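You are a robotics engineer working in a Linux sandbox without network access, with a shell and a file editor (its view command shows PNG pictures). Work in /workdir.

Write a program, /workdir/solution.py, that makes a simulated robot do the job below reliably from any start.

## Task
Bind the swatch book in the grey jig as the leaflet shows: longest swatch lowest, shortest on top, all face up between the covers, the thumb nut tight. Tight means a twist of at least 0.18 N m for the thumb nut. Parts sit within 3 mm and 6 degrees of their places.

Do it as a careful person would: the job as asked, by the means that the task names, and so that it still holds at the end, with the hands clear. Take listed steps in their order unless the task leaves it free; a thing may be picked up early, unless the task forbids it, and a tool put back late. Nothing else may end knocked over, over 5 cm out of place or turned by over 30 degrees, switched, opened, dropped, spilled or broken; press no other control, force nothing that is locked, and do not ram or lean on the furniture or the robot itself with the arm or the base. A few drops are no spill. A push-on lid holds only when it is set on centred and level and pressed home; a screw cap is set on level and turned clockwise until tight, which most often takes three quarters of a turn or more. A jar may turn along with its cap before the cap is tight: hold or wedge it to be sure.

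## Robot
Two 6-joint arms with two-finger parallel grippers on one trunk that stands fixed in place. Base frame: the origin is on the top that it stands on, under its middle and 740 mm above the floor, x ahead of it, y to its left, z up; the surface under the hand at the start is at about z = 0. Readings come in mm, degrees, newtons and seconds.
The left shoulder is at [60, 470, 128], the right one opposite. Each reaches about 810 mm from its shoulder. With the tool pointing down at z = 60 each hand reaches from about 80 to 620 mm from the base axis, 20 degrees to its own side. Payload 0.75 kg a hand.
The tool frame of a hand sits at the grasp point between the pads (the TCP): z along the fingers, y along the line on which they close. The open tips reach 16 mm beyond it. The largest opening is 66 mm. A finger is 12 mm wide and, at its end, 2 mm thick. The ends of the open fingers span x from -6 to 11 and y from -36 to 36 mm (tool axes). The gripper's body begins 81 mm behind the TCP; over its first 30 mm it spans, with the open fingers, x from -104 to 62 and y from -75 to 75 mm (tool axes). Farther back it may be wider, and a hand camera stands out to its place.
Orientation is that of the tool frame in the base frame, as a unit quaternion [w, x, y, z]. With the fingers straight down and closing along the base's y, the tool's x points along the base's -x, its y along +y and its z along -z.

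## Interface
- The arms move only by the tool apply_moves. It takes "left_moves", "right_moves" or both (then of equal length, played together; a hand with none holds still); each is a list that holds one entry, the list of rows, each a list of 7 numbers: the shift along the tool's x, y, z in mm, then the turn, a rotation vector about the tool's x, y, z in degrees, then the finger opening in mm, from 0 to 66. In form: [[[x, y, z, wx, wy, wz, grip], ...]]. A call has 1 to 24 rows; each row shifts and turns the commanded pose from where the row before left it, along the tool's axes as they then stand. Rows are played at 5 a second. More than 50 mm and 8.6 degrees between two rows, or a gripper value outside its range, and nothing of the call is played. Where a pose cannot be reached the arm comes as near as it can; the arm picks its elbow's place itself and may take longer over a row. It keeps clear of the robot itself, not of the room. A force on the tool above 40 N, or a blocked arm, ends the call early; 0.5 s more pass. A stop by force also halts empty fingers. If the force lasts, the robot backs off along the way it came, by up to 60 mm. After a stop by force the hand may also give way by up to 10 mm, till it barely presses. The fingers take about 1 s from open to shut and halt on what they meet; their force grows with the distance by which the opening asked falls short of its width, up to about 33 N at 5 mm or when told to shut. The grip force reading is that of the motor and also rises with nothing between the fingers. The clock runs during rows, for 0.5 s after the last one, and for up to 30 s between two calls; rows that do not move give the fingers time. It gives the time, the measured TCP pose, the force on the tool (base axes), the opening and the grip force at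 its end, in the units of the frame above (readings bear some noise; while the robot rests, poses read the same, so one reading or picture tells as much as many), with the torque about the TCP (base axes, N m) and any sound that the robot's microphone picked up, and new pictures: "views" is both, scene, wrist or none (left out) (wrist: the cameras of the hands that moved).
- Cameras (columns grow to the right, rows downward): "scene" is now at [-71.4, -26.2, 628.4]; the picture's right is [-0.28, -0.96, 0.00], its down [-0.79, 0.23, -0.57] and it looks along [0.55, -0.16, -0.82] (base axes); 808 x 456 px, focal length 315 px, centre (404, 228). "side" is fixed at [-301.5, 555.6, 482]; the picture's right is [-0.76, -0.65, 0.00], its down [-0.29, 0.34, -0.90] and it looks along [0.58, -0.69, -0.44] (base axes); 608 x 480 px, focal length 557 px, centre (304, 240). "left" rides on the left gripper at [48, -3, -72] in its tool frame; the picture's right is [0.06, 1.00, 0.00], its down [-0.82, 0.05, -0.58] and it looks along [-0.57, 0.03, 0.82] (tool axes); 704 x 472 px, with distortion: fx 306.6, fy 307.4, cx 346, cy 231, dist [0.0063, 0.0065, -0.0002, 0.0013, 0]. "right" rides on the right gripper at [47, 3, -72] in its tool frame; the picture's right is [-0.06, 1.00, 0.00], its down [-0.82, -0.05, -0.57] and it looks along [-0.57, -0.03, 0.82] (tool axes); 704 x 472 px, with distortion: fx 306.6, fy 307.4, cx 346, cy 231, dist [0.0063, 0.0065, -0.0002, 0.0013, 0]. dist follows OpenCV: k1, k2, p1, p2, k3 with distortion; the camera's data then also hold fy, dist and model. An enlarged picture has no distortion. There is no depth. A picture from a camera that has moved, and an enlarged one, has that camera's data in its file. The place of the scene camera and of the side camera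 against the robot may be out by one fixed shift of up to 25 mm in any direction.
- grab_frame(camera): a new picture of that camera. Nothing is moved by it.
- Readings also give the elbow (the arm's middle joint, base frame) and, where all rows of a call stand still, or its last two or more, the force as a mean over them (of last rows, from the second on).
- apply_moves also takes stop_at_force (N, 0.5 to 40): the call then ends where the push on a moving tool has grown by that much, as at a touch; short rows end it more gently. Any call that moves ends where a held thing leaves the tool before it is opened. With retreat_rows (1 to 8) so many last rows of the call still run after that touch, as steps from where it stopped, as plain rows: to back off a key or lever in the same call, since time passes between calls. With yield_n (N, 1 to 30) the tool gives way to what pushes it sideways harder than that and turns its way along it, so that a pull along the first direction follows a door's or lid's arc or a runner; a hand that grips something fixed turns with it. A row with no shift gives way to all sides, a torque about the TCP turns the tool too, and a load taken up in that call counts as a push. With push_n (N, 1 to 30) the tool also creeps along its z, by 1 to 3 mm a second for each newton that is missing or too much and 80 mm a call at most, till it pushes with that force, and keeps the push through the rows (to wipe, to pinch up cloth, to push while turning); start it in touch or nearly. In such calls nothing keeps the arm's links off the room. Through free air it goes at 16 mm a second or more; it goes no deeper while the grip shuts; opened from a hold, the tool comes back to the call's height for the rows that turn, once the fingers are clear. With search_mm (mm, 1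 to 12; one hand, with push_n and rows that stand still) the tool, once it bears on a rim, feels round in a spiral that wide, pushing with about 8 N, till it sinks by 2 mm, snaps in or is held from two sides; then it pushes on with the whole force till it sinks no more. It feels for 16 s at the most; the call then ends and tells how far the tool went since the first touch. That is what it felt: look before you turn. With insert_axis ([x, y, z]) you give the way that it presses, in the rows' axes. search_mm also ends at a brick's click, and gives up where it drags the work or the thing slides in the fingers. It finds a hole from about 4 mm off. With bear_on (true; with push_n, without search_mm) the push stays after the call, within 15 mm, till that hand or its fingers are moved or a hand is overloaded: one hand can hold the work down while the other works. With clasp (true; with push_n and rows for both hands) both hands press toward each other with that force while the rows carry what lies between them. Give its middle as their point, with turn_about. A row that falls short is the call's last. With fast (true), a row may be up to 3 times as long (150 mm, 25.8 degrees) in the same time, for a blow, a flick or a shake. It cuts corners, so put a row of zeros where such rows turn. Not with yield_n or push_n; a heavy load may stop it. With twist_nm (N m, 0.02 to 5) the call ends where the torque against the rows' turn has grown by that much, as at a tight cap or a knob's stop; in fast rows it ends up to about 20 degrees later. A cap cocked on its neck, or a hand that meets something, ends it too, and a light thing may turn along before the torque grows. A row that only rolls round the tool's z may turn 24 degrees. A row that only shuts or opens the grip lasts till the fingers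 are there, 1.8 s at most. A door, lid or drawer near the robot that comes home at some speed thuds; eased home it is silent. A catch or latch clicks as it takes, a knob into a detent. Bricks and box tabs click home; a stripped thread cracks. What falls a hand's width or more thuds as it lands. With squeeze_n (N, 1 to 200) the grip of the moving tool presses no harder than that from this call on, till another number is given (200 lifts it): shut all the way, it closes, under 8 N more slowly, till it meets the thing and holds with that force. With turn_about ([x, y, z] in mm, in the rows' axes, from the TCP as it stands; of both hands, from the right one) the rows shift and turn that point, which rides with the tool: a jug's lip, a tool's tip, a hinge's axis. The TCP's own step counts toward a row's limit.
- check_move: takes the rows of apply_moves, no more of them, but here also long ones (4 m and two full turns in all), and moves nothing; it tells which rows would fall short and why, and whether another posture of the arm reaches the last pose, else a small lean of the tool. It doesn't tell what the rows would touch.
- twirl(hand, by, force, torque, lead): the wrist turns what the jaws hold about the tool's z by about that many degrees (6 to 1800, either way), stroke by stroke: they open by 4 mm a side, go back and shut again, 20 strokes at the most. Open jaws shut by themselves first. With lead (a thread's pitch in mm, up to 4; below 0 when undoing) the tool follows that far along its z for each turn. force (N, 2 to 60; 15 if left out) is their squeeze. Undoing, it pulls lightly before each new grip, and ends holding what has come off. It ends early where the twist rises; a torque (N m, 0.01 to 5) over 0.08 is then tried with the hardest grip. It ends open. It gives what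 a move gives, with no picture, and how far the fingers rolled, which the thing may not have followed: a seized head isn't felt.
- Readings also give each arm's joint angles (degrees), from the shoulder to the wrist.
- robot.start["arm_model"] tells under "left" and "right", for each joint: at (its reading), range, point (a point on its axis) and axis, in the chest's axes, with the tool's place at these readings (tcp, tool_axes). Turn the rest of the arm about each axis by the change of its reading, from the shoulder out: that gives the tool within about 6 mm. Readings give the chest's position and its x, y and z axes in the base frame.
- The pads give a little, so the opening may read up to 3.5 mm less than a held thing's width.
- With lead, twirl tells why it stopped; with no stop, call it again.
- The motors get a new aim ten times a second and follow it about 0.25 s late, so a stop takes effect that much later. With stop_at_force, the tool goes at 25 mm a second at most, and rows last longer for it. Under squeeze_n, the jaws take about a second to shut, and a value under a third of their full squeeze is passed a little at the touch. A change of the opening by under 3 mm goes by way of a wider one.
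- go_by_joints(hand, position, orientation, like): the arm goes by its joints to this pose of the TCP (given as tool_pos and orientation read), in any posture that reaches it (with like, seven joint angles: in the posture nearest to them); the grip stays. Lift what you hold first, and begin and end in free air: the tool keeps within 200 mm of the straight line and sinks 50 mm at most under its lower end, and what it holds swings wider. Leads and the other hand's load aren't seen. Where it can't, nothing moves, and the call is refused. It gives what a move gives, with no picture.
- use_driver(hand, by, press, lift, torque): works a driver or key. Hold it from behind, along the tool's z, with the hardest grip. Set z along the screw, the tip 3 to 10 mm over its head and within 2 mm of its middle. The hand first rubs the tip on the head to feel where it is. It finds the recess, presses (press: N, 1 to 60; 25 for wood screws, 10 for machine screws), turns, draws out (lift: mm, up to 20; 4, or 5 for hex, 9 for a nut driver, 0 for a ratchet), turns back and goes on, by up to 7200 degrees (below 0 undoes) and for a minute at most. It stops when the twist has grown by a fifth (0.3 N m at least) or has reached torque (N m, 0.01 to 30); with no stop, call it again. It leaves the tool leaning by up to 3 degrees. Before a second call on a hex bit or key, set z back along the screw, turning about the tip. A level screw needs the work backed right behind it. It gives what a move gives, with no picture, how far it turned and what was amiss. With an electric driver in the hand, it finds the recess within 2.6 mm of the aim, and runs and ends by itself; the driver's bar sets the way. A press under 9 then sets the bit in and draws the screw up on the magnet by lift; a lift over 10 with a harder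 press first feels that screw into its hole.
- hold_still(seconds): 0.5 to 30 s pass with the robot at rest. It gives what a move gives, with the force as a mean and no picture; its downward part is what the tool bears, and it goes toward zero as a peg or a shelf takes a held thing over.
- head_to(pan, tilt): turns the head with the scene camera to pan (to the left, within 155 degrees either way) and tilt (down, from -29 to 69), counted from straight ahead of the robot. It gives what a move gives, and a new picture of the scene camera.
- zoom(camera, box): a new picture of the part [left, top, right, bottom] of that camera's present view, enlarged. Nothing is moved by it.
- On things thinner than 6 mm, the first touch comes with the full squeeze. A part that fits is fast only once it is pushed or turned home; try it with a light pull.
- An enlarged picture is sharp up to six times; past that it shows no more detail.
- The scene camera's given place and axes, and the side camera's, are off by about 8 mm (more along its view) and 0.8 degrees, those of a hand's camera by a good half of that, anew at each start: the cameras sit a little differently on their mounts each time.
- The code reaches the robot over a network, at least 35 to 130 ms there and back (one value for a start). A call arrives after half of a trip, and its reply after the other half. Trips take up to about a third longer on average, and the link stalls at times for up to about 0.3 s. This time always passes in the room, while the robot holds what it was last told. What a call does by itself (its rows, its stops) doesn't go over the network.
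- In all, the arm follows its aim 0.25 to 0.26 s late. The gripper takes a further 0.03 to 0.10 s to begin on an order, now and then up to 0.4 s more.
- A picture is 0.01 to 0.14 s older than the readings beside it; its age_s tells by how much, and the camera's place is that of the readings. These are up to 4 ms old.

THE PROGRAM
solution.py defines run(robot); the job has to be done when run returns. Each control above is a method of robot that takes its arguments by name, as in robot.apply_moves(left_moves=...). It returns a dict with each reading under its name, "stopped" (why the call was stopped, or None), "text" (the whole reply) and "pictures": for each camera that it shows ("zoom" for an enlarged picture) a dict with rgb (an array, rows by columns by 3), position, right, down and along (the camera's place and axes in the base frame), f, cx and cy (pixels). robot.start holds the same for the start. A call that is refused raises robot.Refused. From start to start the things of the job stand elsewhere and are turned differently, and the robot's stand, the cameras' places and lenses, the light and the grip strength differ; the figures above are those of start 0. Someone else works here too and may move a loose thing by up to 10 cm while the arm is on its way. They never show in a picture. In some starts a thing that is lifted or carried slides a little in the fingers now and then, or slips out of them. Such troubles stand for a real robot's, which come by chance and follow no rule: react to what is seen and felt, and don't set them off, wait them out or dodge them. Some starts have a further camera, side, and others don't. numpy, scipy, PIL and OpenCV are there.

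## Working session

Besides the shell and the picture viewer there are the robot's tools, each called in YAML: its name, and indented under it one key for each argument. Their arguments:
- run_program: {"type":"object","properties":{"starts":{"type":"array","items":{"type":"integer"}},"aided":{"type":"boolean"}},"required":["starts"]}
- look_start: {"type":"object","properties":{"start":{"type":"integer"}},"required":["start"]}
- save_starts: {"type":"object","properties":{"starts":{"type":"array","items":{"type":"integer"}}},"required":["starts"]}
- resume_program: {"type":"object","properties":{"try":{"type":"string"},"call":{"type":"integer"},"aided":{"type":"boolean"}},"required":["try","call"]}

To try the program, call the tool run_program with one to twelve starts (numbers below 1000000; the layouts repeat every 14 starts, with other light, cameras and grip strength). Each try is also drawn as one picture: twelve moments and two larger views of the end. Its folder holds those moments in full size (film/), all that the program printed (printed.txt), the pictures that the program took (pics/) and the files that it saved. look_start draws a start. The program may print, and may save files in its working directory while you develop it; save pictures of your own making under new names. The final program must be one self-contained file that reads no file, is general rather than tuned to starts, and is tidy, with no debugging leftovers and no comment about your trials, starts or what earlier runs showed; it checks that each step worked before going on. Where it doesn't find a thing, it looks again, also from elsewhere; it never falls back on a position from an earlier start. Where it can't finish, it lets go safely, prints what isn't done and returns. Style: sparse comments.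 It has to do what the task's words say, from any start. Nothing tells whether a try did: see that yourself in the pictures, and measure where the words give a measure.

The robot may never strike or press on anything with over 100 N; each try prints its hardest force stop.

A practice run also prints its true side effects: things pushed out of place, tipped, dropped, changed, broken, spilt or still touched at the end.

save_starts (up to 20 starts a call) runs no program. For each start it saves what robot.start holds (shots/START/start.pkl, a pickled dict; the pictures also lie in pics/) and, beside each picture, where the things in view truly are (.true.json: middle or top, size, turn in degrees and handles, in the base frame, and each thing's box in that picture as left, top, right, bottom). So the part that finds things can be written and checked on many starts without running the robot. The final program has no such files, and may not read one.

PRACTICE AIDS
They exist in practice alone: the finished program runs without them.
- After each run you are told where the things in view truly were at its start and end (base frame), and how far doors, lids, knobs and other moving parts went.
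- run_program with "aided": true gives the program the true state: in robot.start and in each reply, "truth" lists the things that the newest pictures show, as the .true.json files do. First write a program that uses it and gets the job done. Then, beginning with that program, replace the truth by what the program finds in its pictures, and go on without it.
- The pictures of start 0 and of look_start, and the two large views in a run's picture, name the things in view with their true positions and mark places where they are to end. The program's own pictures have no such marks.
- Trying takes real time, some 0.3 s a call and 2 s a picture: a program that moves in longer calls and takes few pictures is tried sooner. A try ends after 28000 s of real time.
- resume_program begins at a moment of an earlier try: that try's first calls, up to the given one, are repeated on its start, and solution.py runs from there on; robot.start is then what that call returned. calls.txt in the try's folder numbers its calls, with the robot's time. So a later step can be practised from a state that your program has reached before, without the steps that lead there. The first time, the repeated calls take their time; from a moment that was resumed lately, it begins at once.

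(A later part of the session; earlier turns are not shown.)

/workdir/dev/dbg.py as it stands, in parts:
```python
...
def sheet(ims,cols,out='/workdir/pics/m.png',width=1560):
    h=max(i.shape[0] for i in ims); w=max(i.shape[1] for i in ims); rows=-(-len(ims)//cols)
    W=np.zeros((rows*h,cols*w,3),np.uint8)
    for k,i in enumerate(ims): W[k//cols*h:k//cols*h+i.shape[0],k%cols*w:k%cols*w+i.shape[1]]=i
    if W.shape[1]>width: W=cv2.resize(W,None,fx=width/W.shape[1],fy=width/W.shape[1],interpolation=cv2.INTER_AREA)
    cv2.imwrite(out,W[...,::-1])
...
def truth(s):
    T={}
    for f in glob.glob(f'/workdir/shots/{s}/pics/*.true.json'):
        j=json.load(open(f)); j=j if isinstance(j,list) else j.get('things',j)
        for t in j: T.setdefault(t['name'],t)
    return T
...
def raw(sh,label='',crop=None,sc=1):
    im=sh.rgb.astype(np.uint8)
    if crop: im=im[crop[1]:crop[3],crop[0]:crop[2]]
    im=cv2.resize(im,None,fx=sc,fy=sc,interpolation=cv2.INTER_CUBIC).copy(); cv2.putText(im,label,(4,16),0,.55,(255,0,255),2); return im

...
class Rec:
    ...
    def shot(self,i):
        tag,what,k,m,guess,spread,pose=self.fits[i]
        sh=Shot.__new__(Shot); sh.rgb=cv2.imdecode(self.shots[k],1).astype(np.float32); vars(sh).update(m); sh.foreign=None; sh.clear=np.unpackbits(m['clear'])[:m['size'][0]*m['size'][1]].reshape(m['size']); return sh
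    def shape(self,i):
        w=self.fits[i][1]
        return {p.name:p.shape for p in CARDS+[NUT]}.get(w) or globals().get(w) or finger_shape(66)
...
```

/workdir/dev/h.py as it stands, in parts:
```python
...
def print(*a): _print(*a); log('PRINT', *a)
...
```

```bash
cd /workdir; cat dev/src/f_hand.py
```

```text
class Hand(Arm):
    """An arm with its camera. Places are kept as this hand sees them, since each arm reads a little off."""

    def __init__(self, robot, name):
        super().__init__(robot, name)
        self.lens = Shot(robot.start['pictures'][name])
        self.nominal = self.mount = inv(self.read) @ self.lens.pose
        self.offset = np.eye(4)
        self.jig = self.jig_lean = self.pitch = None
        self.part = self.held = None

    def shot(self, fingers=True, box=None):
        if box is None:
            shot = Shot(self.robot.grab_frame(camera=self.name)['pictures'][self.name])
        else:
            shot = Shot(self.robot.zoom(camera=self.name, box=[int(v) for v in box])['pictures']['zoom'])
        self.read = shot.pose @ inv(self.nominal)
        shot.pose = self.pose @ self.mount
        if fingers:
            hide_fingers(shot, self.pose, self.width + 1)
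        return shot

    def close_up(self, place, reach):
        """An enlarged picture of all that lies within reach of a place."""
        centre = act(inv(self.pose @ self.mount), place)
        half = np.clip(reach * self.lens.f[0] / centre[2], 40, 150) * np.array([1.5, 1])
        middle = np.clip(self.lens.project(centre), half, self.lens.rgb.shape[1::-1] - half)
        return self.shot(box=np.r_[middle - half, middle + half])

    def park(self, forward=0):
        spot = shift(300 + forward, 330 * self.side, 260) @ DOWN
        if norm(spot[:3, 3] - self.read[:3, 3]) > 25:
            self.travel(spot, within=20)

    def rise(self, height):
        if self.read[2, 3] < height - 8:
            self.goto(self.within_reach(shift(z=height - self.read[2, 3]) @ self.pose), within=10)

    def calibrate(self):
        """Finds how the camera really sits from the outline of the fingers."""
        for forward in (0, -70, 50, -35):
            self.park(forward)
            shot = self.shot(fingers=False)
            fit = locate(shot, self.pose, finger_shape(self.width), [6, 4, 6, 0.45, 0.45, 0.45],
                         gaps=(3, 2.5, 2, 1.5, 1, 0.7, 0.5))
            if min(fit.support(0), fit.support(1)) > 0.8:
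                self.mount = inv(fit.pose) @ shot.pose
                return
        raise Trouble('the %s camera does not show its fingers' % self.name)

    def level_on(self, seen):
        """Takes a thing that lies level as the measure of the hand's tilt, and returns its place anew."""
        before = self.pose
        self.lean = levelling(seen) @ self.lean
        return self.pose @ inv(before) @ seen

    def fit_jig(self, shot, spread):
        fit = Fit(shot, self.jig, jig_shape, np.minimum(spread, [1.5, 1.5, 1.5, 0.5, 0.5, 0.5]))
        if max(spread) > 4 or min(fit.support(), fit.support(1)) < 0.9:
            fit = max(fit, locate(shot, self.jig, jig_shape, spread), key=lambda fit: fit.support() + fit.support(1))
        return fit

    def update_jig(self, shot):
        fit = self.fit_jig(shot, [4, 4, 4, 0.4, 0.4, 0.4])
        if fit.support() > 0.6:
            self.jig = fit.pose

    def see_jig(self, shot, spread):
        fit = self.fit_jig(shot, spread)
        if fit.support() < 0.6:
            raise Trouble('the %s camera does not show the jig' % self.name)
        self.jig, self.jig_lean = self.level_on(fit.pose), self.lean
        shot.pose = self.pose @ self.mount

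    def see(self, part, guess, spread, shot=None):
        shot = self.close_up(guess[:3, 3], 25 + 2 * spread[0]) if part.close_up else shot or self.shot()
        fit = part.find(shot, guess, spread)
        if not part.shown_by(fit):
            raise Trouble('the %s is not where it was' % part.name)
        return fit

    def holds(self, part):
        return part.width - 5 < self.width < part.width + 3 and self.grip < self.width

    def see_held(self, spread):
        """Measures how the held part sits in the fingers, and returns the picture."""
        if not self.holds(self.part):
            raise Trouble('the %s has slipped out' % self.part.name)
        shot = self.shot()
        try:
            fit = self.see(self.part, self.pose @ self.held, spread, shot)
        except Trouble:
            fit = self.see(self.part, self.pose @ self.held, [8, 2, 7, 3, 8, 2], shot)
        self.held = inv(self.pose) @ fit.pose
        return shot

    def seize(self, part, pose, pitch=0):
        """Comes down on a part by sight and shuts the fingers on it."""
        grasp = part.grasp(pitch, np.clip(pose[2, 3] - part.thickness - 5, 0, 1.5))
        self.travel(pose @ shift(z=30) @ grasp, within=3)
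        pose = self.see(part, pose, [4, 4, 4, 1.5, 1.5, 1.5]).pose
        if part is not NUT and tilt_of(pose) < 3:
            pose = self.level_on(pose)
        self.grip = min(part.width + 18, 66)
        self.move(pose @ shift(z=17) @ grasp)
        self.sink(pose @ shift(z=10) @ grasp, within=2)
        pose = self.see(part, pose, [1.5, 1.5, 1.5, 0.7, 0.7, 0.7]).pose
        self.sink(pose @ grasp, (0, 0, FINGER_TIP), press=7)
        self.part, self.held = part, inv(self.pose) @ pose
        self.set_grip(0)
        if not self.holds(part):
            raise Trouble('the fingers missed the %s' % part.name)

    def let_go(self):
        if self.grip < 66:
            self.set_grip(66)
        self.part = self.held = None
```

```bash
cd /workdir; cat dev/src/g_job.py
```

```text
class Binder:
    STAND_OFF, CRUISE = 46, 105
    VANTAGES = [(0, 0, 52), (-110, 0, 48), (90, 0, 56)]

    def __init__(self, robot):
        self.robot = robot
        self.hands = [Hand(robot, 'left'), Hand(robot, 'right')]
        self.jig = self.plan = self.cards = self.nut = self.fitter = None
        self.camera_lift = self.surveys = 0
        self.post = np.zeros(2)
        self.height = RAIL_TOP

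    def survey(self):
        """Maps the table from the head, each time with the head and the arms placed differently."""
        forward, pan, tilt = self.VANTAGES[self.surveys % len(self.VANTAGES)]
        self.surveys += 1
        for hand in self.hands:
            hand.park(forward)
        scene = Shot(self.robot.head_to(pan=pan, tilt=tilt)['pictures']['scene'])
        shots = []
        for xs in ((40, 370), (300, 660)):
            for ys in ((-640, 30), (-30, 640)):
                uv = scene.pixels(np.eye(4), block(xs, ys, [Plan.LEVEL]))
                box = np.r_[np.maximum(uv.min(0), 0), np.minimum(uv.max(0), scene.rgb.shape[1::-1])]
                shots.append(Shot(self.robot.zoom(camera='scene', box=[int(v) for v in box])['pictures']['zoom']))
        if self.jig is None:
            fit = Plan(shots).find_jig()
            if fit is None:
                raise Trouble('the jig is not to be seen')
            self.jig, self.camera_lift = shift(*fit.pose[:2, 3], 0, yaw_of(fit.pose)), -fit.pose[2, 3]
        for shot in shots:
            shot.pose[2, 3] += self.camera_lift
        self.plan = Plan(shots)
        self.cards = self.plan.find_cards()
        if self.nut is None:
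            self.nut = next(iter(self.plan.find_nuts()), None)

    def prepare(self):
        for hand in self.hands:
            hand.calibrate()
        self.jig = None
        self.survey()
        for hand in self.hands:
            self.call_on(hand)
            hand.jig = self.jig
            hand.travel(hand.within_reach(self.jig @ shift(-120, 0, 130) @ DOWN))
            hand.see_jig(hand.shot(), [20, 20, 10, 2.5, 2.5, 3])
            hand.offset = shift(*(hand.jig[:3, 3] - self.jig[:3, 3]))
            hand.pitch = next((pitch for pitch, least in ((0, 42), (10, 42), (20, 28))
                               if self.ease_at_jig(hand, CARDS[1], pitch) > least), None)
            if hand.pitch is not None:
                hand.travel(self.stand_off(hand, CARDS[1]), within=3)
                hand.see_jig(hand.shot(), [6, 6, 6, 1, 1, 1])

    def call_on(self, hand):
        for other in self.hands:
            if other is not hand:
                other.park()

    def nearest(self):
        return max(self.hands, key=lambda hand: hand.side * self.jig[1, 3])

    def whereabouts(self, part, missed):
        """The likeliest place of a part on the map, leaving places where it was missed for last."""
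        if part is BACK:
            places = self.plan.find_back_cover()
        elif part is NUT:
            places = [pose for pose in self.plan.find_nuts() if self.nut is None or norm((pose - self.nut)[:2, 3]) < 250]
        else:
            places = [pose for length, pose in sorted(self.cards, key=lambda card: abs(card[0] - part.length))
                      if abs(length - part.length) < 18 and norm((pose - self.jig)[:2, 3]) > 45]
        if not places:
            raise Trouble('the %s is not to be seen' % part.name)
        return min(places, key=lambda pose: sum(norm((pose - miss)[:2, 3]) < 15 for miss in missed))

    def facing(self, hand, part, pose):
        """The nut is round: the hand takes it so that its body points away from the back of the table."""
        if part is not NUT:
            return pose
        return shift(*pose[:3, 3], hand.side * np.interp(pose[0, 3], [250, 420], [-60, 70]))

    def ease_at(self, hand, part, pose, pitch=0):
        tool = self.facing(hand, part, hand.offset @ pose) @ part.grasp(pitch)
        return hand.ease(tool, shift(z=80) @ tool)

    def ease_at_jig(self, hand, part, pitch):
        return hand.ease(*(hand.jig @ shift(z=z) @ part.grasp(pitch) for z in (RAIL_TOP, POST_TOP + 25)))

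    def way_for(self, part, pose):
        """The hand to take a part with, and whether that hand reaches the jig with it too."""
        def ease(hand):
            if hand.pitch is None:
                return 0
            return min(self.ease_at(hand, part, pose, hand.pitch), self.ease_at_jig(hand, part, hand.pitch))

        hand = max(self.hands, key=ease)
        if ease(hand) > 24:
            return hand, True
        return max(self.hands, key=lambda hand: self.ease_at(hand, part, pose)), False

    def fetch(self, part, guess):
        """Picks a part up. Returns the hand, and whether it can go on to the jig."""
        hand, direct = self.way_for(part, guess)
        self.call_on(hand)
        guess = self.facing(hand, part, hand.offset @ guess)
        hand.travel(hand.within_reach(levelled(guess) @ part.lookout))
        fit = hand.see(part, guess, [18, 18, 5 if part is NUT else 10, 2.5, 2.5, 4])
        if part is not NUT and not part.is_whole_in(fit):
            raise Trouble('this is not the %s' % part.name)
        pose = hand.level_on(fit.pose) if part is not NUT and tilt_of(fit.pose) < 4 else fit.pose
        hand.seize(part, pose, hand.pitch if direct else 0)
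        hand.rise(self.CRUISE)
        return hand, direct

    def set_aside(self, hand):
        """Lays the held part on the bare table where the hand nearer the jig can take it. Returns that place."""
        part, taker = hand.part, self.nearest()
        hand.see_held([2, 2, 2, 2, 3, 1.5])
        for spot in self.plan.bare_spots(part)[:600]:
            tool = self.facing(hand, part, hand.offset @ spot) @ inv(hand.held)
            if min(hand.ease(tool, shift(z=80) @ tool), self.ease_at(taker, part, spot, taker.pitch)) > 35:
                break
        else:
            raise Trouble('there is no room to lay the %s down' % part.name)
        hand.travel(shift(z=70) @ tool)
        hand.goto(shift(z=20) @ tool, within=4)
        hand.sink(shift(z=0 if part is NUT else 1.5) @ tool, within=3, press=7)
        hand.let_go()
        hand.rise(self.CRUISE)
        return spot

    def stand_off(self, hand, part):
        return hand.jig @ shift(-self.STAND_OFF, 0, POST_TOP + part.thickness) @ part.grasp(hand.pitch)

    def carrying(self, hand, x, y, bottom):
        """The tool's pose that holds the part level with its underside at this height."""
        return hand.jig @ shift(x, y, bottom + hand.part.thickness) @ inv(hand.held)

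    def carried(self, hand):
        """Where the middle of the underside of the held part's hole is, in the jig's frame."""
        return act(inv(hand.jig) @ hand.pose @ hand.held, [0, 0, -hand.part.thickness])

    def bring_down(self, hand, place, bottom, **options):
        hole = act(hand.held, [0, 0, -hand.part.thickness])
        return hand.sink(self.carrying(hand, *place, bottom), hole, **options)

    def line_up(self, hand, x, y, bottom):
        """Holds the part level at this place, measuring it anew after each correction. Returns the last picture."""
        hand.lean = hand.jig_lean
        if hand.miss(self.carrying(hand, x, y, bottom)) > 60:
            hand.travel(self.carrying(hand, x, y, max(bottom, POST_TOP + 16)))
        for _ in range(4):
            hand.goto(self.carrying(hand, x, y, bottom))
            shot = hand.see_held([3, 1, 2, 2, 3, 1])
            if hand.miss(self.carrying(hand, x, y, bottom)) < 3.5:
                break
        return shot

    def see_post(self, hand, shot):
        fit = locate(shot, hand.jig @ shift(*self.post / 2, POST_TOP), tip_shape, [2.5, 2, 0, 0, 0, 0],
                     gaps=(1.5, 1, 0.7, 0.5), count=400)
        if fit.support() > 0.75 and fit.outline.seen.mean() > 0.45:
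            self.post = (inv(hand.jig) @ fit.pose)[:2, 3]

    def hover(self, hand):
        """Measures the held part and the post in one picture, then holds the hole right over the tip."""
        shot = self.line_up(hand, -self.STAND_OFF, 0, POST_TOP)
        shot.hide(hand.pose @ hand.held, hand.part.solid)
        hand.update_jig(shot)
        self.see_post(hand, shot)
        hand.goto(*(self.carrying(hand, x, self.post[1], POST_TOP + 18) for x in (-self.STAND_OFF, self.post[0])), within=4)
        hand.see_held([1, 0.5, 1, 0.7, 1.5, 0.7])
        self.bring_down(hand, self.post, POST_TOP + 4, within=0.6)

    def thread(self, hand):
        """Brings the held part's hole down over the post's tip. The nut, which has little play, feels its way."""
        for _ in range(5):
            self.hover(hand)
            if hand.part is NUT:
                hand.play(hand.pause(6), push_n=5, search_mm=4)
                hand.resume()
            else:
                self.bring_down(hand, self.post, POST_TOP - 7, within=3)
            hand.see_held([1, 0.5, 2.5, 1, 4, 1])
            if self.carried(hand)[2] < POST_TOP - 2.5:
                return
            hand.goto(*(self.carrying(hand, x, 0, POST_TOP + 14) for x in (0, -self.STAND_OFF)), within=6)
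        raise Trouble('the %s does not go onto the post' % hand.part.name)

    def put_in(self, hand):
        if hand.part is BACK:
            self.line_up(hand, -10, 0, POST_TOP + 30)
            self.bring_down(hand, [-0.7, 0], POST_TOP - 5)
        else:
            self.thread(hand)
        self.fitter = hand

    def lower(self, hand):
        """Takes the held card down between the walls until the fingertips almost touch the pile, and lets go."""
        card = hand.part
        for back in (0.7, 1.7, 0, 2.5):
            overhang = -act(inv(hand.held), TIPS)[:, 2].min() - card.thickness
            floor = self.height + (1 if card is BACK else np.clip(overhang + 1, 1.5, 5 if card is not CARDS[-1] else 3))
            self.bring_down(hand, [-back, 0], floor, within=1.5, press=7)
            hand.see_held([1, 0.5, 2.5, 1, 4, 1])
            if self.carried(hand)[2] < min(floor + 3, WALL_TOP - 0.5):
                break
            hand.move(self.carrying(hand, -back, 0, self.carried(hand)[2] + 4), step=8, learn=False)
        hand.let_go()

    def inspect(self, hand, card):
        """The pose in the jig of the card that was put in last."""
        hand.rise(self.CRUISE - 10)
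        hand.goto(self.stand_off(hand, card))
        shot = hand.shot()
        hand.see_jig(shot, [3, 3, 3, 0.5, 0.5, 0.5])
        fit = hand.see(card, hand.jig @ shift(z=self.height + card.thickness), [1.5, 1.5, 3, 1, 2, 1.5], shot)
        self.see_post(hand, shot)
        return inv(hand.jig) @ fit.pose

    def settle(self, hand, card):
        """Lowers the card onto the pile and takes it again until it lies flat and square."""
        for _ in range(4):
            if hand.part:
                self.lower(hand)
            pose = self.inspect(hand, card)
            gap = pose[2, 3] - card.thickness - self.height
            if gap < -2.3:
                self.fitter = None
                raise Trouble('the %s is not in the jig' % card.name)
            aside = act(pose, [-60, 0, 0])[1]
            if max(norm(pose[:2, 3]), abs(aside)) < 2.4 and gap < 2 and tilt_of(pose) < 2:
                self.height += card.thickness + 0.17
                return
            hand.seize(card, hand.jig @ pose, hand.pitch)
            hand.move(self.carrying(hand, -0.7, 0, min(self.carried(hand)[2] + 10, POST_TOP - 8)), step=8)
        raise Trouble('the %s does not lie square' % card.name)

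    def see_book(self, hand):
        """The pile's pose in the jig."""
        hand.rise(self.CRUISE)
        hand.travel(hand.within_reach(hand.jig @ shift(-135, 0, 125) @ DOWN))
        shot = hand.shot()
        hand.see_jig(shot, [4, 4, 4, 1, 1, 1])
        fit = locate(shot, hand.jig, book_shape, [2.5, 0.7, 0.7, 0, 0, 2.5], gaps=(3, 2, 1.4, 1), rate=crispness)
        if fit.support() < 0.4:
            raise Trouble('the book does not show in the jig')
        return inv(hand.jig) @ fit.pose

    def pinch(self, hand, book, x, z):
        """Squeezes the pile by its sides onto the jig's middle line, with the fingertips at this place."""
        grasp = shift(x, 0, z) @ twist([0, 0, 0, 0, -hand.pitch, 0]) @ DOWN @ shift(*-TIPS.mean(0))
        hand.goto(hand.jig @ book @ shift(z=TOPS[-1] + 12 - z) @ grasp, within=3)
        hand.update_jig(hand.shot())
        if hand.sink(hand.jig @ book @ grasp, TIPS.mean(0), within=1.5, press=7):
            hand.sink(hand.jig @ shift(book[0, 3]) @ grasp, TIPS.mean(0), within=0.7)
            hand.set_grip(0)
            if book[0, 3] < -1:
                hand.move(hand.jig @ shift(0.5) @ grasp, step=8, learn=False)
            hand.let_go()
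        hand.rise(self.CRUISE)

    def square_up(self, loose):
        """Lines the pile up with the jig. Loose cards take a squeeze at two heights, as the fingers bear at their tips."""
        hand, marks = self.nearest(), np.array([[0, 0, 0], [-80, 0, 0]])
        self.call_on(hand)
        for squeezes in range(5):
            book = self.see_book(hand)
            if norm(act(book, marks) - marks).max() < 1.3 + 0.25 * squeezes and (squeezes or not loose):
                return
            self.pinch(hand, book, -100, RAIL_TOP + 2)
            if loose:
                self.pinch(hand, np.eye(4), -52, TOPS[5])
        raise Trouble('the book does not lie square in the jig')

    def take_hold(self, hand, nut, spare):
        """Lets the nut go, turns the hand back to within so much of its stop and grips anew. Returns the nut's pose."""
        hand.part = None
        hand.set_grip(46)
        hand.roll(spare - hand.roll_left(-1))
        nut = hand.see(NUT, shift(*nut[:3, 3], yaw_of(hand.pose @ DOWN)), [2, 2, 3]).pose
        grasp, pads = nut @ NUT.grasp(), (0, 0, 10)
        for _ in range(3):
            if hand.miss(grasp) > 3.5 or hand.pose[2, 3] < grasp[2, 3] - 2.5:
                hand.goto(shift(z=8) @ grasp)
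            hand.sink(grasp, pads, within=1.2)
            if norm((act(hand.pose, pads) - act(grasp, pads))[:2]) < 1.6:
                break
        hand.set_grip(0)
        if not hand.holds(NUT):
            raise Trouble('the fingers missed the thumb nut')
        return nut

    def screw(self, hand):
        """Runs the nut down stroke by stroke, then tightens it until the twist has stopped the hand twice."""
        def resists(angle, step, twist_nm):
            return not hand.roll(angle, step, twist_nm=twist_nm) and 'torque' in hand.reply['stopped']

        nut = hand.jig @ shift(*self.post, POST_TOP - 6 + NUT.thickness)
        if hand.part:
            resists(min(hand.roll_left(1), 90), 14, 0.1)
        else:
            hand.travel(nut @ shift(z=30) @ NUT.grasp())
            nut = hand.see(NUT, nut, [5, 5, 5]).pose
        levels, seated, stops = [0.28, 0.28, 0.26, 0.24, 0.22, 0.21], False, 0
        for _ in range(24):
            nut = self.take_hold(hand, nut, 35 if seated else 0)
            gap = (inv(hand.jig) @ nut)[2, 3] - NUT.thickness - self.height
            if not seated or gap > 3:
                seated = resists(hand.roll_left(1), 14, 0.1)
                continue
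            stops += resists(60, 3, levels.pop(0))
            if stops == 2 or not levels:
                break
        hand.let_go()
        hand.rise(self.CRUISE + 15)
        if not stops:
            raise Trouble('the thumb nut does not get tight')

    def recover(self):
        """Frees the hands after a mishap. Returns the place where a held part was laid down, if any."""
        place = None
        for hand in self.hands:
            try:
                if hand.part and hand.holds(hand.part) and hand is not self.fitter:
                    hand.rise(self.CRUISE)
                    place = self.set_aside(hand)
            finally:
                hand.let_go()
                hand.rise(self.CRUISE)
        return place

    def add(self, part):
        """Finds a part and fits it, starting afresh after whatever goes wrong."""
        self.fitter, place, missed, stale = None, None, [], False
        for _ in range(10):
            try:
                if self.fitter is None:
                    if place is None:
                        if stale:
                            self.survey()
                        place = self.whereabouts(part, missed)
                    missed.append(place)
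                    hand, direct = self.fetch(part, place)
                    if not direct:
                        place = self.set_aside(hand)
                        continue
                    self.put_in(hand)
                return self.screw(self.fitter) if part is NUT else self.settle(self.fitter, part)
            except Trouble as trouble:
                print('Trying again:', trouble)
                place, stale = self.recover(), True
        raise Trouble('the %s could not be fitted' % part.name)


def persist(step, *arguments):
    for left in (2, 1, 0):
        try:
            return step(*arguments)
        except Trouble as trouble:
            if not left:
                raise
            print('Trying again:', trouble)


def run(robot):
    binder = Binder(robot)
    undone = CARDS + [NUT]
    try:
        persist(binder.prepare)
        while undone:
            if undone[0] is NUT:
                persist(binder.square_up, True)
            binder.add(undone[0])
            undone.pop(0)
        persist(binder.square_up, False)
        print('The swatch book is bound.')
    except (Trouble, robot.Refused) as trouble:
        print('Not done: %s. Still to be fitted: %s.' % (trouble, ', '.join(part.name for part in undone) or 'nothing'))
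    for hand in binder.hands:
        try:
            hand.let_go()
            hand.rise(binder.CRUISE)
            hand.park()
        except (Trouble, robot.Refused) as trouble:
            print('Could not withdraw:', trouble)
```

```bash
cd /workdir; ls runs | tail -12; ls runs/027_start2 runs/027_start2/film; cat runs/027_start2/log.txt | tail -40; cat dev/v.py dev/dbg.py
```

```text
026_start4
027_start0
027_start1
027_start2
027_start3
027_start5
027_start6
027_start7
027_start8
jigfits.pkl
jigs.pkl
jigviews.pkl
runs/027_start2:
calls.txt
film
film.png
log.txt
more.pkl
pics
printed.txt
rec.pkl
solution.py

runs/027_start2/film:
00_0s.png
01_7s.png
02_29s.png
03_40s.png
04_59s.png
05_64s.png
06_75s.png
07_81s.png
08_92s.png
09_98s.png
10_110s.png
11_113s.png
  #14 see_jig/fit_jig jig_shape [372.3  54.4  -2.5  -0.3  -0.1   0.9] d [-0.8 -1.1 -1.  -0.3 -0.1  0.1] sup [1.0, 1.0]
  #15 see_jig/fit_jig jig_shape [372.2  54.4  -2.5  -0.3  -0.1   0.9] d [-0.8 -1.1 -1.  -0.3 -0.1  0.1] sup [1.0, 1.0]
add ['back cover'] call 18 t 49
way_for ['back cover'] call 18 t 49
   way left (True,)
  #18 add/fetch back cover [463.8 359.8  16.9  23.   23.5  94.6] d [-26.   24.  -13.1   2.    2.9   6.2] sup [0.86, 1.0, 0.0]
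seize ['left', 'back cover'] call 22 t 66
  #19 fetch/seize back cover [473.  363.   26.2  21.3  23.3  93.4] d [ 2.3 -3.8 12.7 -1.1  0.6 -1.5] sup [0.99, 0.89, 0.0]
    sink fetch/seize True 3.3,0.7,3.8 0.9,0.5,2.3 -0.1,1.0,3.0 1.1,-0.3,1.8 1.0,-0.1,1.5 -0.5,0.1,-0.3 rot [-0.9  1.7 -0.3] F [-5.5, 1.3, 1.0] elbow 54
  #20 fetch/seize back cover [473.5 362.7  26.7  21.3  23.3  93.4] d [-0.3 -0.2  0.7  0.1  0.  -0. ] sup [1.0, 0.89, 0.0]
    sink fetch/seize False 2.7,1.8,8.3 2.6,-0.1,6.5 1.5,-0.1,4.7 1.6,-0.2,4.6 1.6,-0.2,4.7 1.7,-0.2,4.7 rot [-1.3  2.1  0.1] F [1.4, 0.0, 4.6] elbow 54
  #21 line_up/see_held back cover [368.4  69.6 114.9   0.2  -0.2   6. ] d [-1.2  0.8  1.   0.2 -0.   0.1] sup [0.99, 0.89, 0.0]
    sink add/put_in True -10.2,0.2,37.1 -3.1,-0.8,30.3 -1.4,-0.5,22.2 -1.8,-0.2,12.8 -0.0,0.2,7.0 0.1,-0.3,3.2 -0.1,-0.1,-0.2 rot [ 0.5 -3.1  0.1] F [-0.6, 0.5, 2.0] elbow 72
lower ['left'] call 48 t 100
    sink settle/lower False -0.1,-0.1,48.8 0.0,-0.1,40.3 0.1,-1.6,34.3 -1.4,-1.7,24.8 -1.8,-1.8,17.2 -1.3,-1.6,9.7 -0.8,-1.6,5.9 -0.7,-1.5,4.3 -0.7,-1.3,4.4 rot [ 0.8 -4.4 -0.3] F [-1.0, 2.1, 3.5] elbow 76
  #22 lower/see_held back cover [377.3  67.4  28.9   0.5   0.3   5.1] d [-0.5 -0.5 -4.5  0.2  4.7 -0.6] sup [0.9, 0.89, 0.0]
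inspect ['left', 'back cover'] call 58 t 110
  #23 see_jig/fit_jig jig_shape [378.8  71.4   2.7   0.1  -0.    6. ] d [-0.3  1.9 -0.1  0.1 -0.  -0. ] sup [1.0, 1.0]
  #24 settle/inspect back cover [377.7  71.8  28.   -0.1   0.7   4.7] d [-1.   0.7  0.3 -0.1  0.7 -1.2] sup [1.0, 0.89, 0.0]
  #25 inspect/see_post tip_shape [376.8  70.1  77.7  -0.   -0.    6. ] d [-2.1 -0.9 -0.  -0.  -0.  -0. ] sup [0.5]
   IN JIG [-1.   0.7 25.3 -0.1  0.7 -1.2] want z 25.0 post [0. 0.]
add ['176 mm swatch'] call 61 t 113
Traceback (most recent call last):
  File "solution.py", line 1311, in run
    try: (globals().get('experiment') or _run)(Counting(robot))
         ~~~~~~~~~~~~~~~~~~~~~~~~~~~~~~~~~~~~~^^^^^^^^^^^^^^^^^
  File "solution.py", line 1209, in run
    binder.add(undone[0])
    ~~~~~~~~~~^^^^^^^^^^^
  File "solution.py", line 1290, in wrapped
    STATES[CALLS[0]] = pickle.dumps(({n: v for n, v in vars(self).items() if n not in ('robot', 'hands', 'plan', 'acquainted')},
                       ~~~~~~~~~~~~^^^^^^^^^^^^^^^^^^^^^^^^^^^^^^^^^^^^^^^^^^^^^^^^^^^^^^^^^^^^^^^^^^^^^^^^^^^^^^^^^^^^^^^^^^^^^
_pickle.PicklingError: Can't pickle <class '<run_path>.Hand'>: import of module '<run_path>' failed

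PRINT ^^^^^^^^^^^^^^^^^^^^^^^^^^^^^^^^^^^^^^^^^^^^^^^^^^^^^^^^^^^^^^^^^^^^^^^^^^^^^^^^^^^^^^^^^^^^^^^^^^^
_pickle.PicklingError: Can't pickle <class '<run_path>.Hand'>: import of module '<run_path>' failed

END real 167 calls 61from dbg import *
r=Rec(sys.argv[1]); ims=[r.show(int(i)) for i in sys.argv[2:]]; sheet(ims,2 if len(ims)<=4 else 3)
import sys,pickle,json,glob,os,time; sys.path.insert(0,'/workdir/dev')
from S import *
np.set_printoptions(precision=2,suppress=True,linewidth=200)
def tool_of(r,n):
    w,x,y,z=r[n+'_orientation']; return frame(Rotation.from_quat([x,y,z,w]).as_matrix(),r[n+'_tool_pos'])
def overlay(fits,sc=1,crop=None,label=''):
    fits=fits if isinstance(fits,(list,tuple)) else [fits]
    sh=fits[0].shot; im=sh.rgb.copy(); im[sh.clear==0]=im[sh.clear==0]*.7+[0,0,50]
    im=cv2.resize(im.clip(0,255).astype(np.uint8),None,fx=sc,fy=sc,interpolation=cv2.INTER_CUBIC)
    for f in fits:
        for u,h in zip(sh.pixels(f.pose,f.outline.points),f.hits):
            if np.abs(u).max()<4000: cv2.circle(im,tuple(int(round(((x+.5)*sc-.5)*16)) for x in u),16,(0,255,0) if h else (255,0,0),-1,cv2.LINE_AA,4)
    if crop: im=im[int(crop[1]*sc):int(crop[3]*sc),int(crop[0]*sc):int(crop[2]*sc)].copy()
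    cv2.putText(im,label,(4,16),0,.55,(255,0,255),2)
    return im
def sheet(ims,cols,out='/workdir/pics/m.png',width=1560):
    h=max(i.shape[0] for i in ims); w=max(i.shape[1] for i in ims); rows=-(-len(ims)//cols)
    W=np.zeros((rows*h,cols*w,3),np.uint8)
    for k,i in enumerate(ims): W[k//cols*h:k//cols*h+i.shape[0],k%cols*w:k%cols*w+i.shape[1]]=i
    if W.shape[1]>width: W=cv2.resize(W,None,fx=width/W.shape[1],fy=width/W.shape[1],interpolation=cv2.INTER_AREA)
    cv2.imwrite(out,W[...,::-1])
def starts(): return sorted(map(int,os.listdir('/workdir/shots')))
def start(s): return pickle.load(open(f'/workdir/shots/{s}/start.pkl','rb'))
def truth(s):
    T={}
    for f in glob.glob(f'/workdir/shots/{s}/pics/*.true.json'):
        j=json.load(open(f)); j=j if isinstance(j,list) else j.get('things',j)
        for t in j: T.setdefault(t['name'],t)
    return T
def recs(run):
    out=[]
    for tag,rgb,v,poses in pickle.load(open(f'/workdir/runs/{run}/rec.pkl','rb')):
        sh=Shot.__new__(Shot); vars(sh).update(v); sh.foreign=None; sh.rgb=rgb.astype(np.float32); out.append((tag,sh,poses))
    return out
def raw(sh,label='',crop=None,sc=1):
    im=sh.rgb.astype(np.uint8)
    if crop: im=im[crop[1]:crop[3],crop[0]:crop[2]]
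    im=cv2.resize(im,None,fx=sc,fy=sc,interpolation=cv2.INTER_CUBIC).copy(); cv2.putText(im,label,(4,16),0,.55,(255,0,255),2); return im

def rundir(run): return sorted(glob.glob(f'/workdir/runs/{run}*'))[0] if not os.path.isdir(f'/workdir/runs/{run}') else f'/workdir/runs/{run}'
class Rec:
    def __init__(self,run): self.shots,self.fits=pickle.load(open(rundir(run)+'/rec.pkl','rb'))
    def shot(self,i):
        tag,what,k,m,guess,spread,pose=self.fits[i]
        sh=Shot.__new__(Shot); sh.rgb=cv2.imdecode(self.shots[k],1).astype(np.float32); vars(sh).update(m); sh.foreign=None; sh.clear=np.unpackbits(m['clear'])[:m['size'][0]*m['size'][1]].reshape(m['size']); return sh
    def shape(self,i):
        w=self.fits[i][1]
        return {p.name:p.shape for p in CARDS+[NUT]}.get(w) or globals().get(w) or finger_shape(66)
    def show(self,i,sc=1,crop=None):
        tag,what,k,m,guess,spread,pose=self.fits[i]
        f=Fit(self.shot(i),pose,self.shape(i),[0]*6); return overlay(f,sc,crop,f'{i} {tag} {what}')
```

View /workdir/start0/pics/000_scene.png

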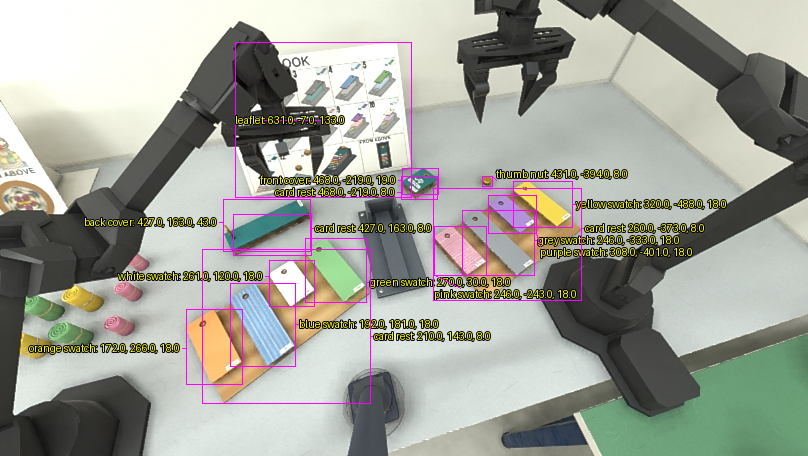

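```bash
cd /workdir/dev; cat > t22.py <<'E'
from dbg import *
r=Rec('027_start2')
for i,f in enumerate(r.fits): print(i,f[0],f[1],f[2])
E
python3 t22.py; ls ../runs/027_start2/pics | head -40
```

```text
0 prepare/calibrate <lambda> 0
1 prepare/calibrate <lambda> 1
2 survey/find_jig jig_shape 2
3 survey/find_jig jig_shape 2
4 survey/find_jig jig_shape 2
5 survey/find_jig jig_shape 2
6 survey/find_jig jig_shape 2
7 survey/find_jig jig_shape 2
8 see_jig/fit_jig jig_shape 3
9 see_jig/fit_jig jig_shape 3
10 see_jig/fit_jig jig_shape 4
11 see_jig/fit_jig jig_shape 4
12 see_jig/fit_jig jig_shape 5
13 see_jig/fit_jig jig_shape 5
14 see_jig/fit_jig jig_shape 6
15 see_jig/fit_jig jig_shape 6
16 whereabouts/find_back_cover back cover 7
17 whereabouts/find_back_cover back cover 7
18 add/fetch back cover 8
19 fetch/seize back cover 9
20 fetch/seize back cover 10
21 line_up/see_held back cover 11
22 lower/see_held back cover 12
23 see_jig/fit_jig jig_shape 13
24 settle/inspect back cover 13
25 inspect/see_post tip_shape 13
000_left.json
000_left.png
000_right.json
000_right.png
000_scene.json
000_scene.png
000_side.json
000_side.png
002_left.json
002_left.png
005_right.json
005_right.png
006_scene.json
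006_scene.png
007_zoom.json
007_zoom.png
008_zoom.json
008_zoom.png
009_zoom.json
009_zoom.png
010_zoom.json
010_zoom.png
013_left.json
013_left.png
015_left.json
015_left.png
019_right.json
019_right.png
022_right.json
022_right.png
028_left.json
028_left.png
032_left.json
032_left.png
040_left.json
040_left.png
053_left.json
053_left.png
070_left.json
070_left.png
```

```bash
cd /workdir/dev; cat > t22.py <<'E'
from dbg import *
r=Rec('027_start2')
sheet([raw(r.shot(i),str(i)) for i in (8,12,22,24)],2)
E
python3 t22.py
```

```text
(no output)
```

View /workdir/pics/m.png

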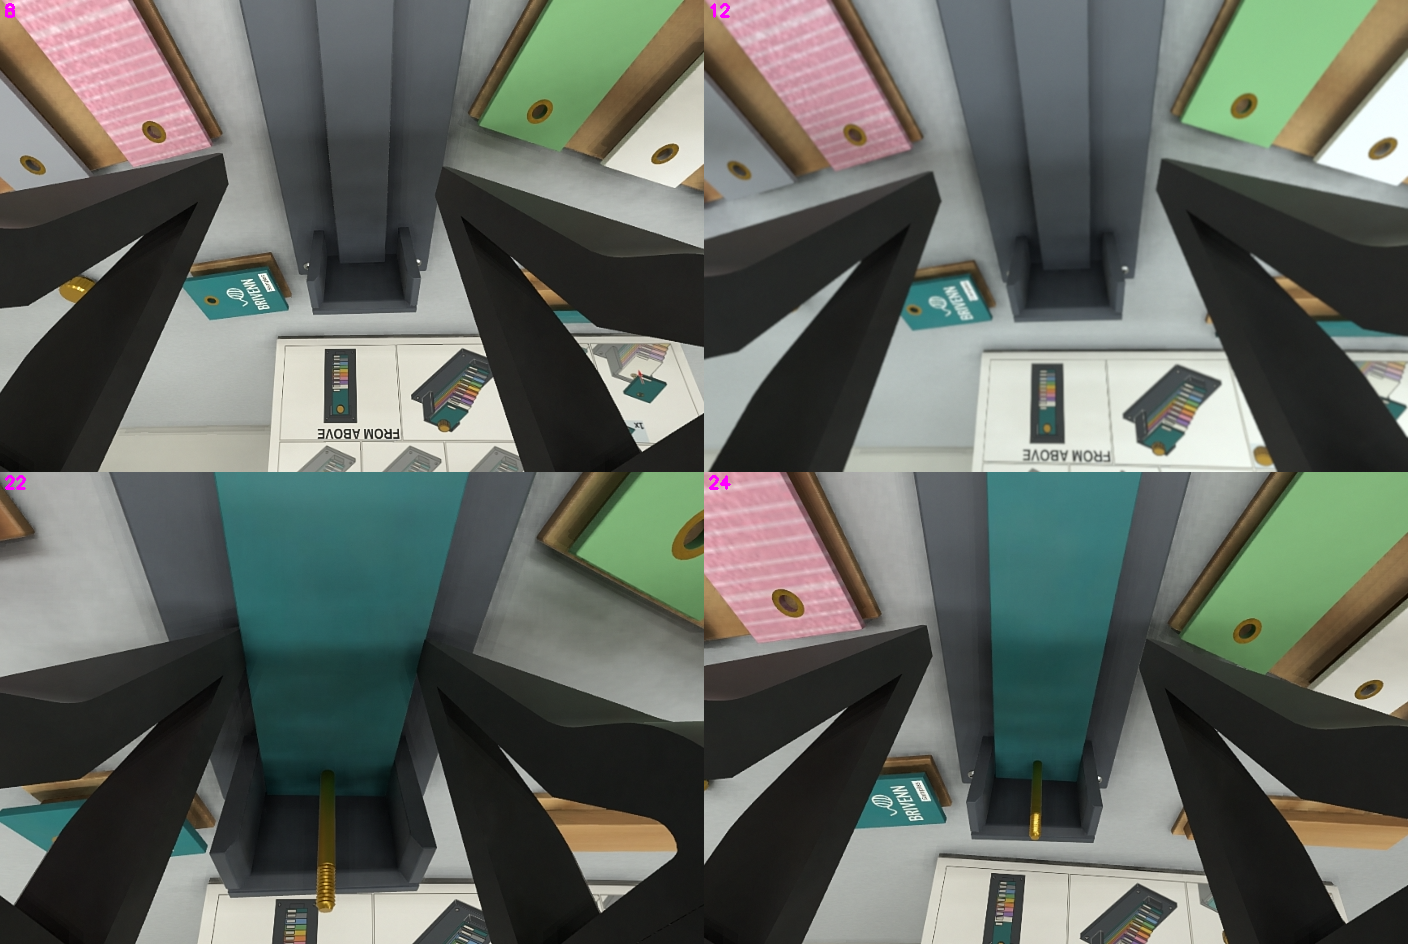

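```bash
cd /workdir/dev; cat > t22.py <<'E'
from dbg import *
ims=[]
for run in ('027_start2','027_start7'):
  for k in ('007','008'):
    im=cv2.imread(f'/workdir/runs/{run}/pics/{k}_zoom.png')[...,::-1]
    ims.append((255*(im/255.)**0.6).astype(np.uint8))
sheet(ims,2)
E
python3 t22.py; ls ../runs/027_start2/film; python3 -c "
import cv2;print(cv2.imread('/workdir/runs/027_start2/film/11_113s.png').shape)"
```

```text
00_0s.png
01_7s.png
02_29s.png
03_40s.png
04_59s.png
05_64s.png
06_75s.png
07_81s.png
08_92s.png
09_98s.png
10_110s.png
11_113s.png
(400, 640, 3)
```

View /workdir/pics/m.png

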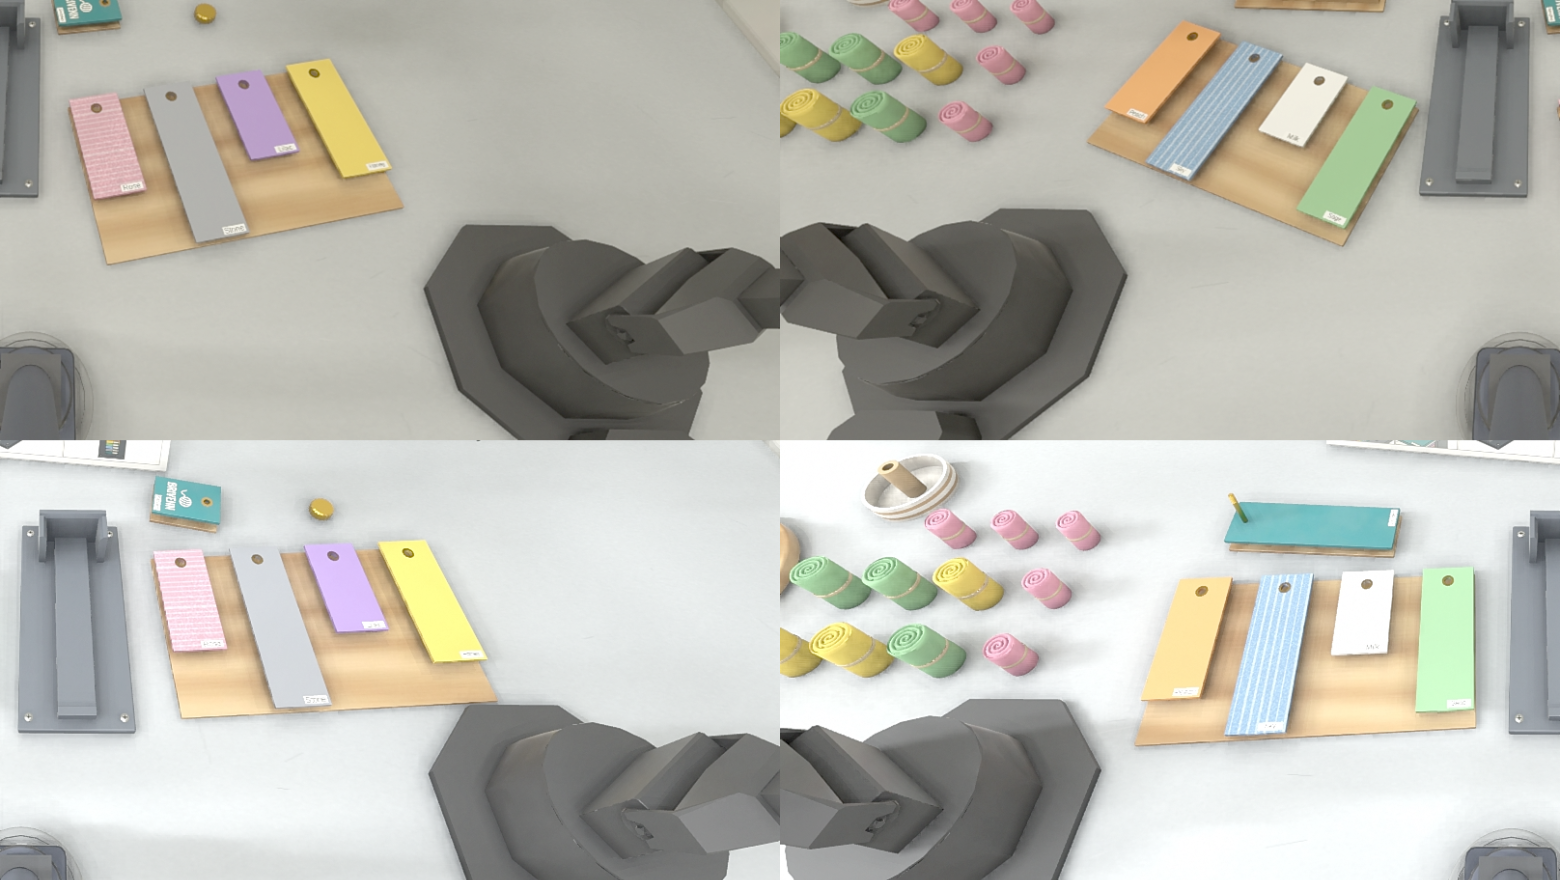

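```bash
cd /workdir/dev; cat > t22.py <<'E'
from dbg import *
ims=[]
for run,k in (('027_start2','008'),('027_start7','007')):
    im=cv2.imread(f'/workdir/runs/{run}/pics/{k}_zoom.png')[...,::-1]
    print(im.shape)
    h,w=im.shape[:2]; s=w/780
    b=[int(v*s) for v in ((630,130,760,210) if k=='008' else (10,230,140,310))]
    c=im[b[1]:b[3],b[0]:b[2]].astype(float); c=(c-c.min())/(np.percentile(c,70)-c.min())*255
    ims.append(cv2.resize(c.clip(0,255).astype(np.uint8),(780,480),interpolation=cv2.INTER_CUBIC))
for run in ('027_start7','027_start2'):
    im=cv2.imread(sorted(glob.glob(f'/workdir/runs/{run}/film/*.png'))[-1])[...,::-1]
    ims.append(cv2.resize(im,(768,480)))
sheet(ims,2)
E
python3 t22.py
```

```text
(456, 808, 3)
(456, 808, 3)
```

View /workdir/pics/m.png

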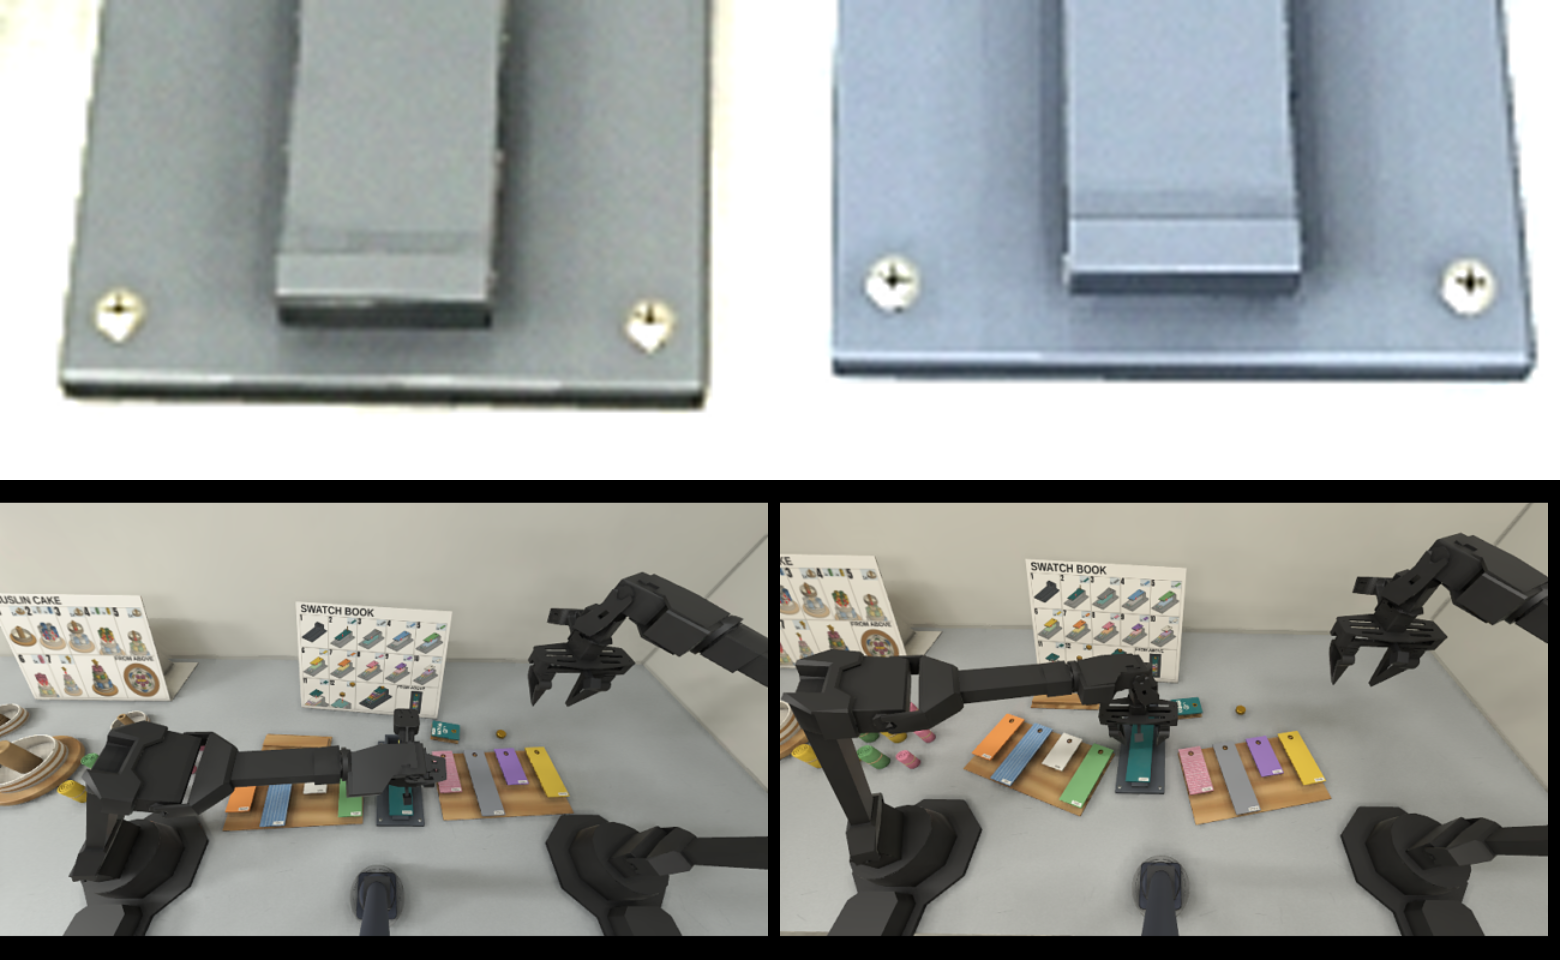

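```bash
cd /workdir/dev; cat > t22.py <<'E'
from dbg import *
ims=[]
im=cv2.imread(f'/workdir/runs/027_start2/pics/010_zoom.png')[...,::-1]; ims.append(im[:, :])
r=Rec('027_start2')
ims+= [raw(r.shot(i),str(i)) for i in (18,20)]
ims.append(cv2.imread('/workdir/runs/027_start2/film/06_75s.png')[...,::-1])
sheet(ims,2)
for s in (2,16,30,44,58):
    T=truth(s); print(s,[(k,{a:b for a,b in T[k].items() if a!='name' and a!='box'}) for k in ('back cover','leaflet')])
E
python3 t22.py
```

```text
2 [('back cover', {'centre': [488.0, 282.0, 38.0], 'size': [54.0, 186.0, 55.0], 'yaw': 1.0, 'tilt': 28, 'foot_top_z': [0.0, 76.0]}), ('leaflet', {'centre': [620.0, 162.0, 133.0], 'size': [420.0, 193.0, 265.0], 'yaw': -91.0, 'tilt': 0, 'foot_top_z': [0.0, 265.0]})]
16 [('back cover', {'centre': [488.0, 282.0, 38.0], 'size': [54.0, 186.0, 55.0], 'yaw': 1.0, 'tilt': 28, 'foot_top_z': [0.0, 76.0]}), ('leaflet', {'centre': [620.0, 162.0, 133.0], 'size': [420.0, 193.0, 265.0], 'yaw': -91.0, 'tilt': 0, 'foot_top_z': [0.0, 265.0]})]
30 [('back cover', {'centre': [487.0, 282.0, 38.0], 'size': [54.0, 186.0, 55.0], 'yaw': 1.0, 'tilt': 28, 'foot_top_z': [0.0, 76.0]}), ('leaflet', {'centre': [620.0, 162.0, 133.0], 'size': [420.0, 193.0, 265.0], 'yaw': -91.0, 'tilt': 0, 'foot_top_z': [0.0, 265.0]})]
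44 [('back cover', {'centre': [488.0, 282.0, 38.0], 'size': [54.0, 186.0, 55.0], 'yaw': 1.0, 'tilt': 28, 'foot_top_z': [0.0, 76.0]}), ('leaflet', {'centre': [620.0, 162.0, 133.0], 'size': [420.0, 193.0, 265.0], 'yaw': -91.0, 'tilt': 0, 'foot_top_z': [0.0, 265.0]})]
58 [('back cover', {'centre': [487.0, 282.0, 38.0], 'size': [54.0, 186.0, 55.0], 'yaw': 1.0, 'tilt': 28, 'foot_top_z': [0.0, 76.0]}), ('leaflet', {'centre': [620.0, 162.0, 133.0], 'size': [420.0, 193.0, 265.0], 'yaw': -91.0, 'tilt': 0, 'foot_top_z': [0.0, 265.0]})]
```

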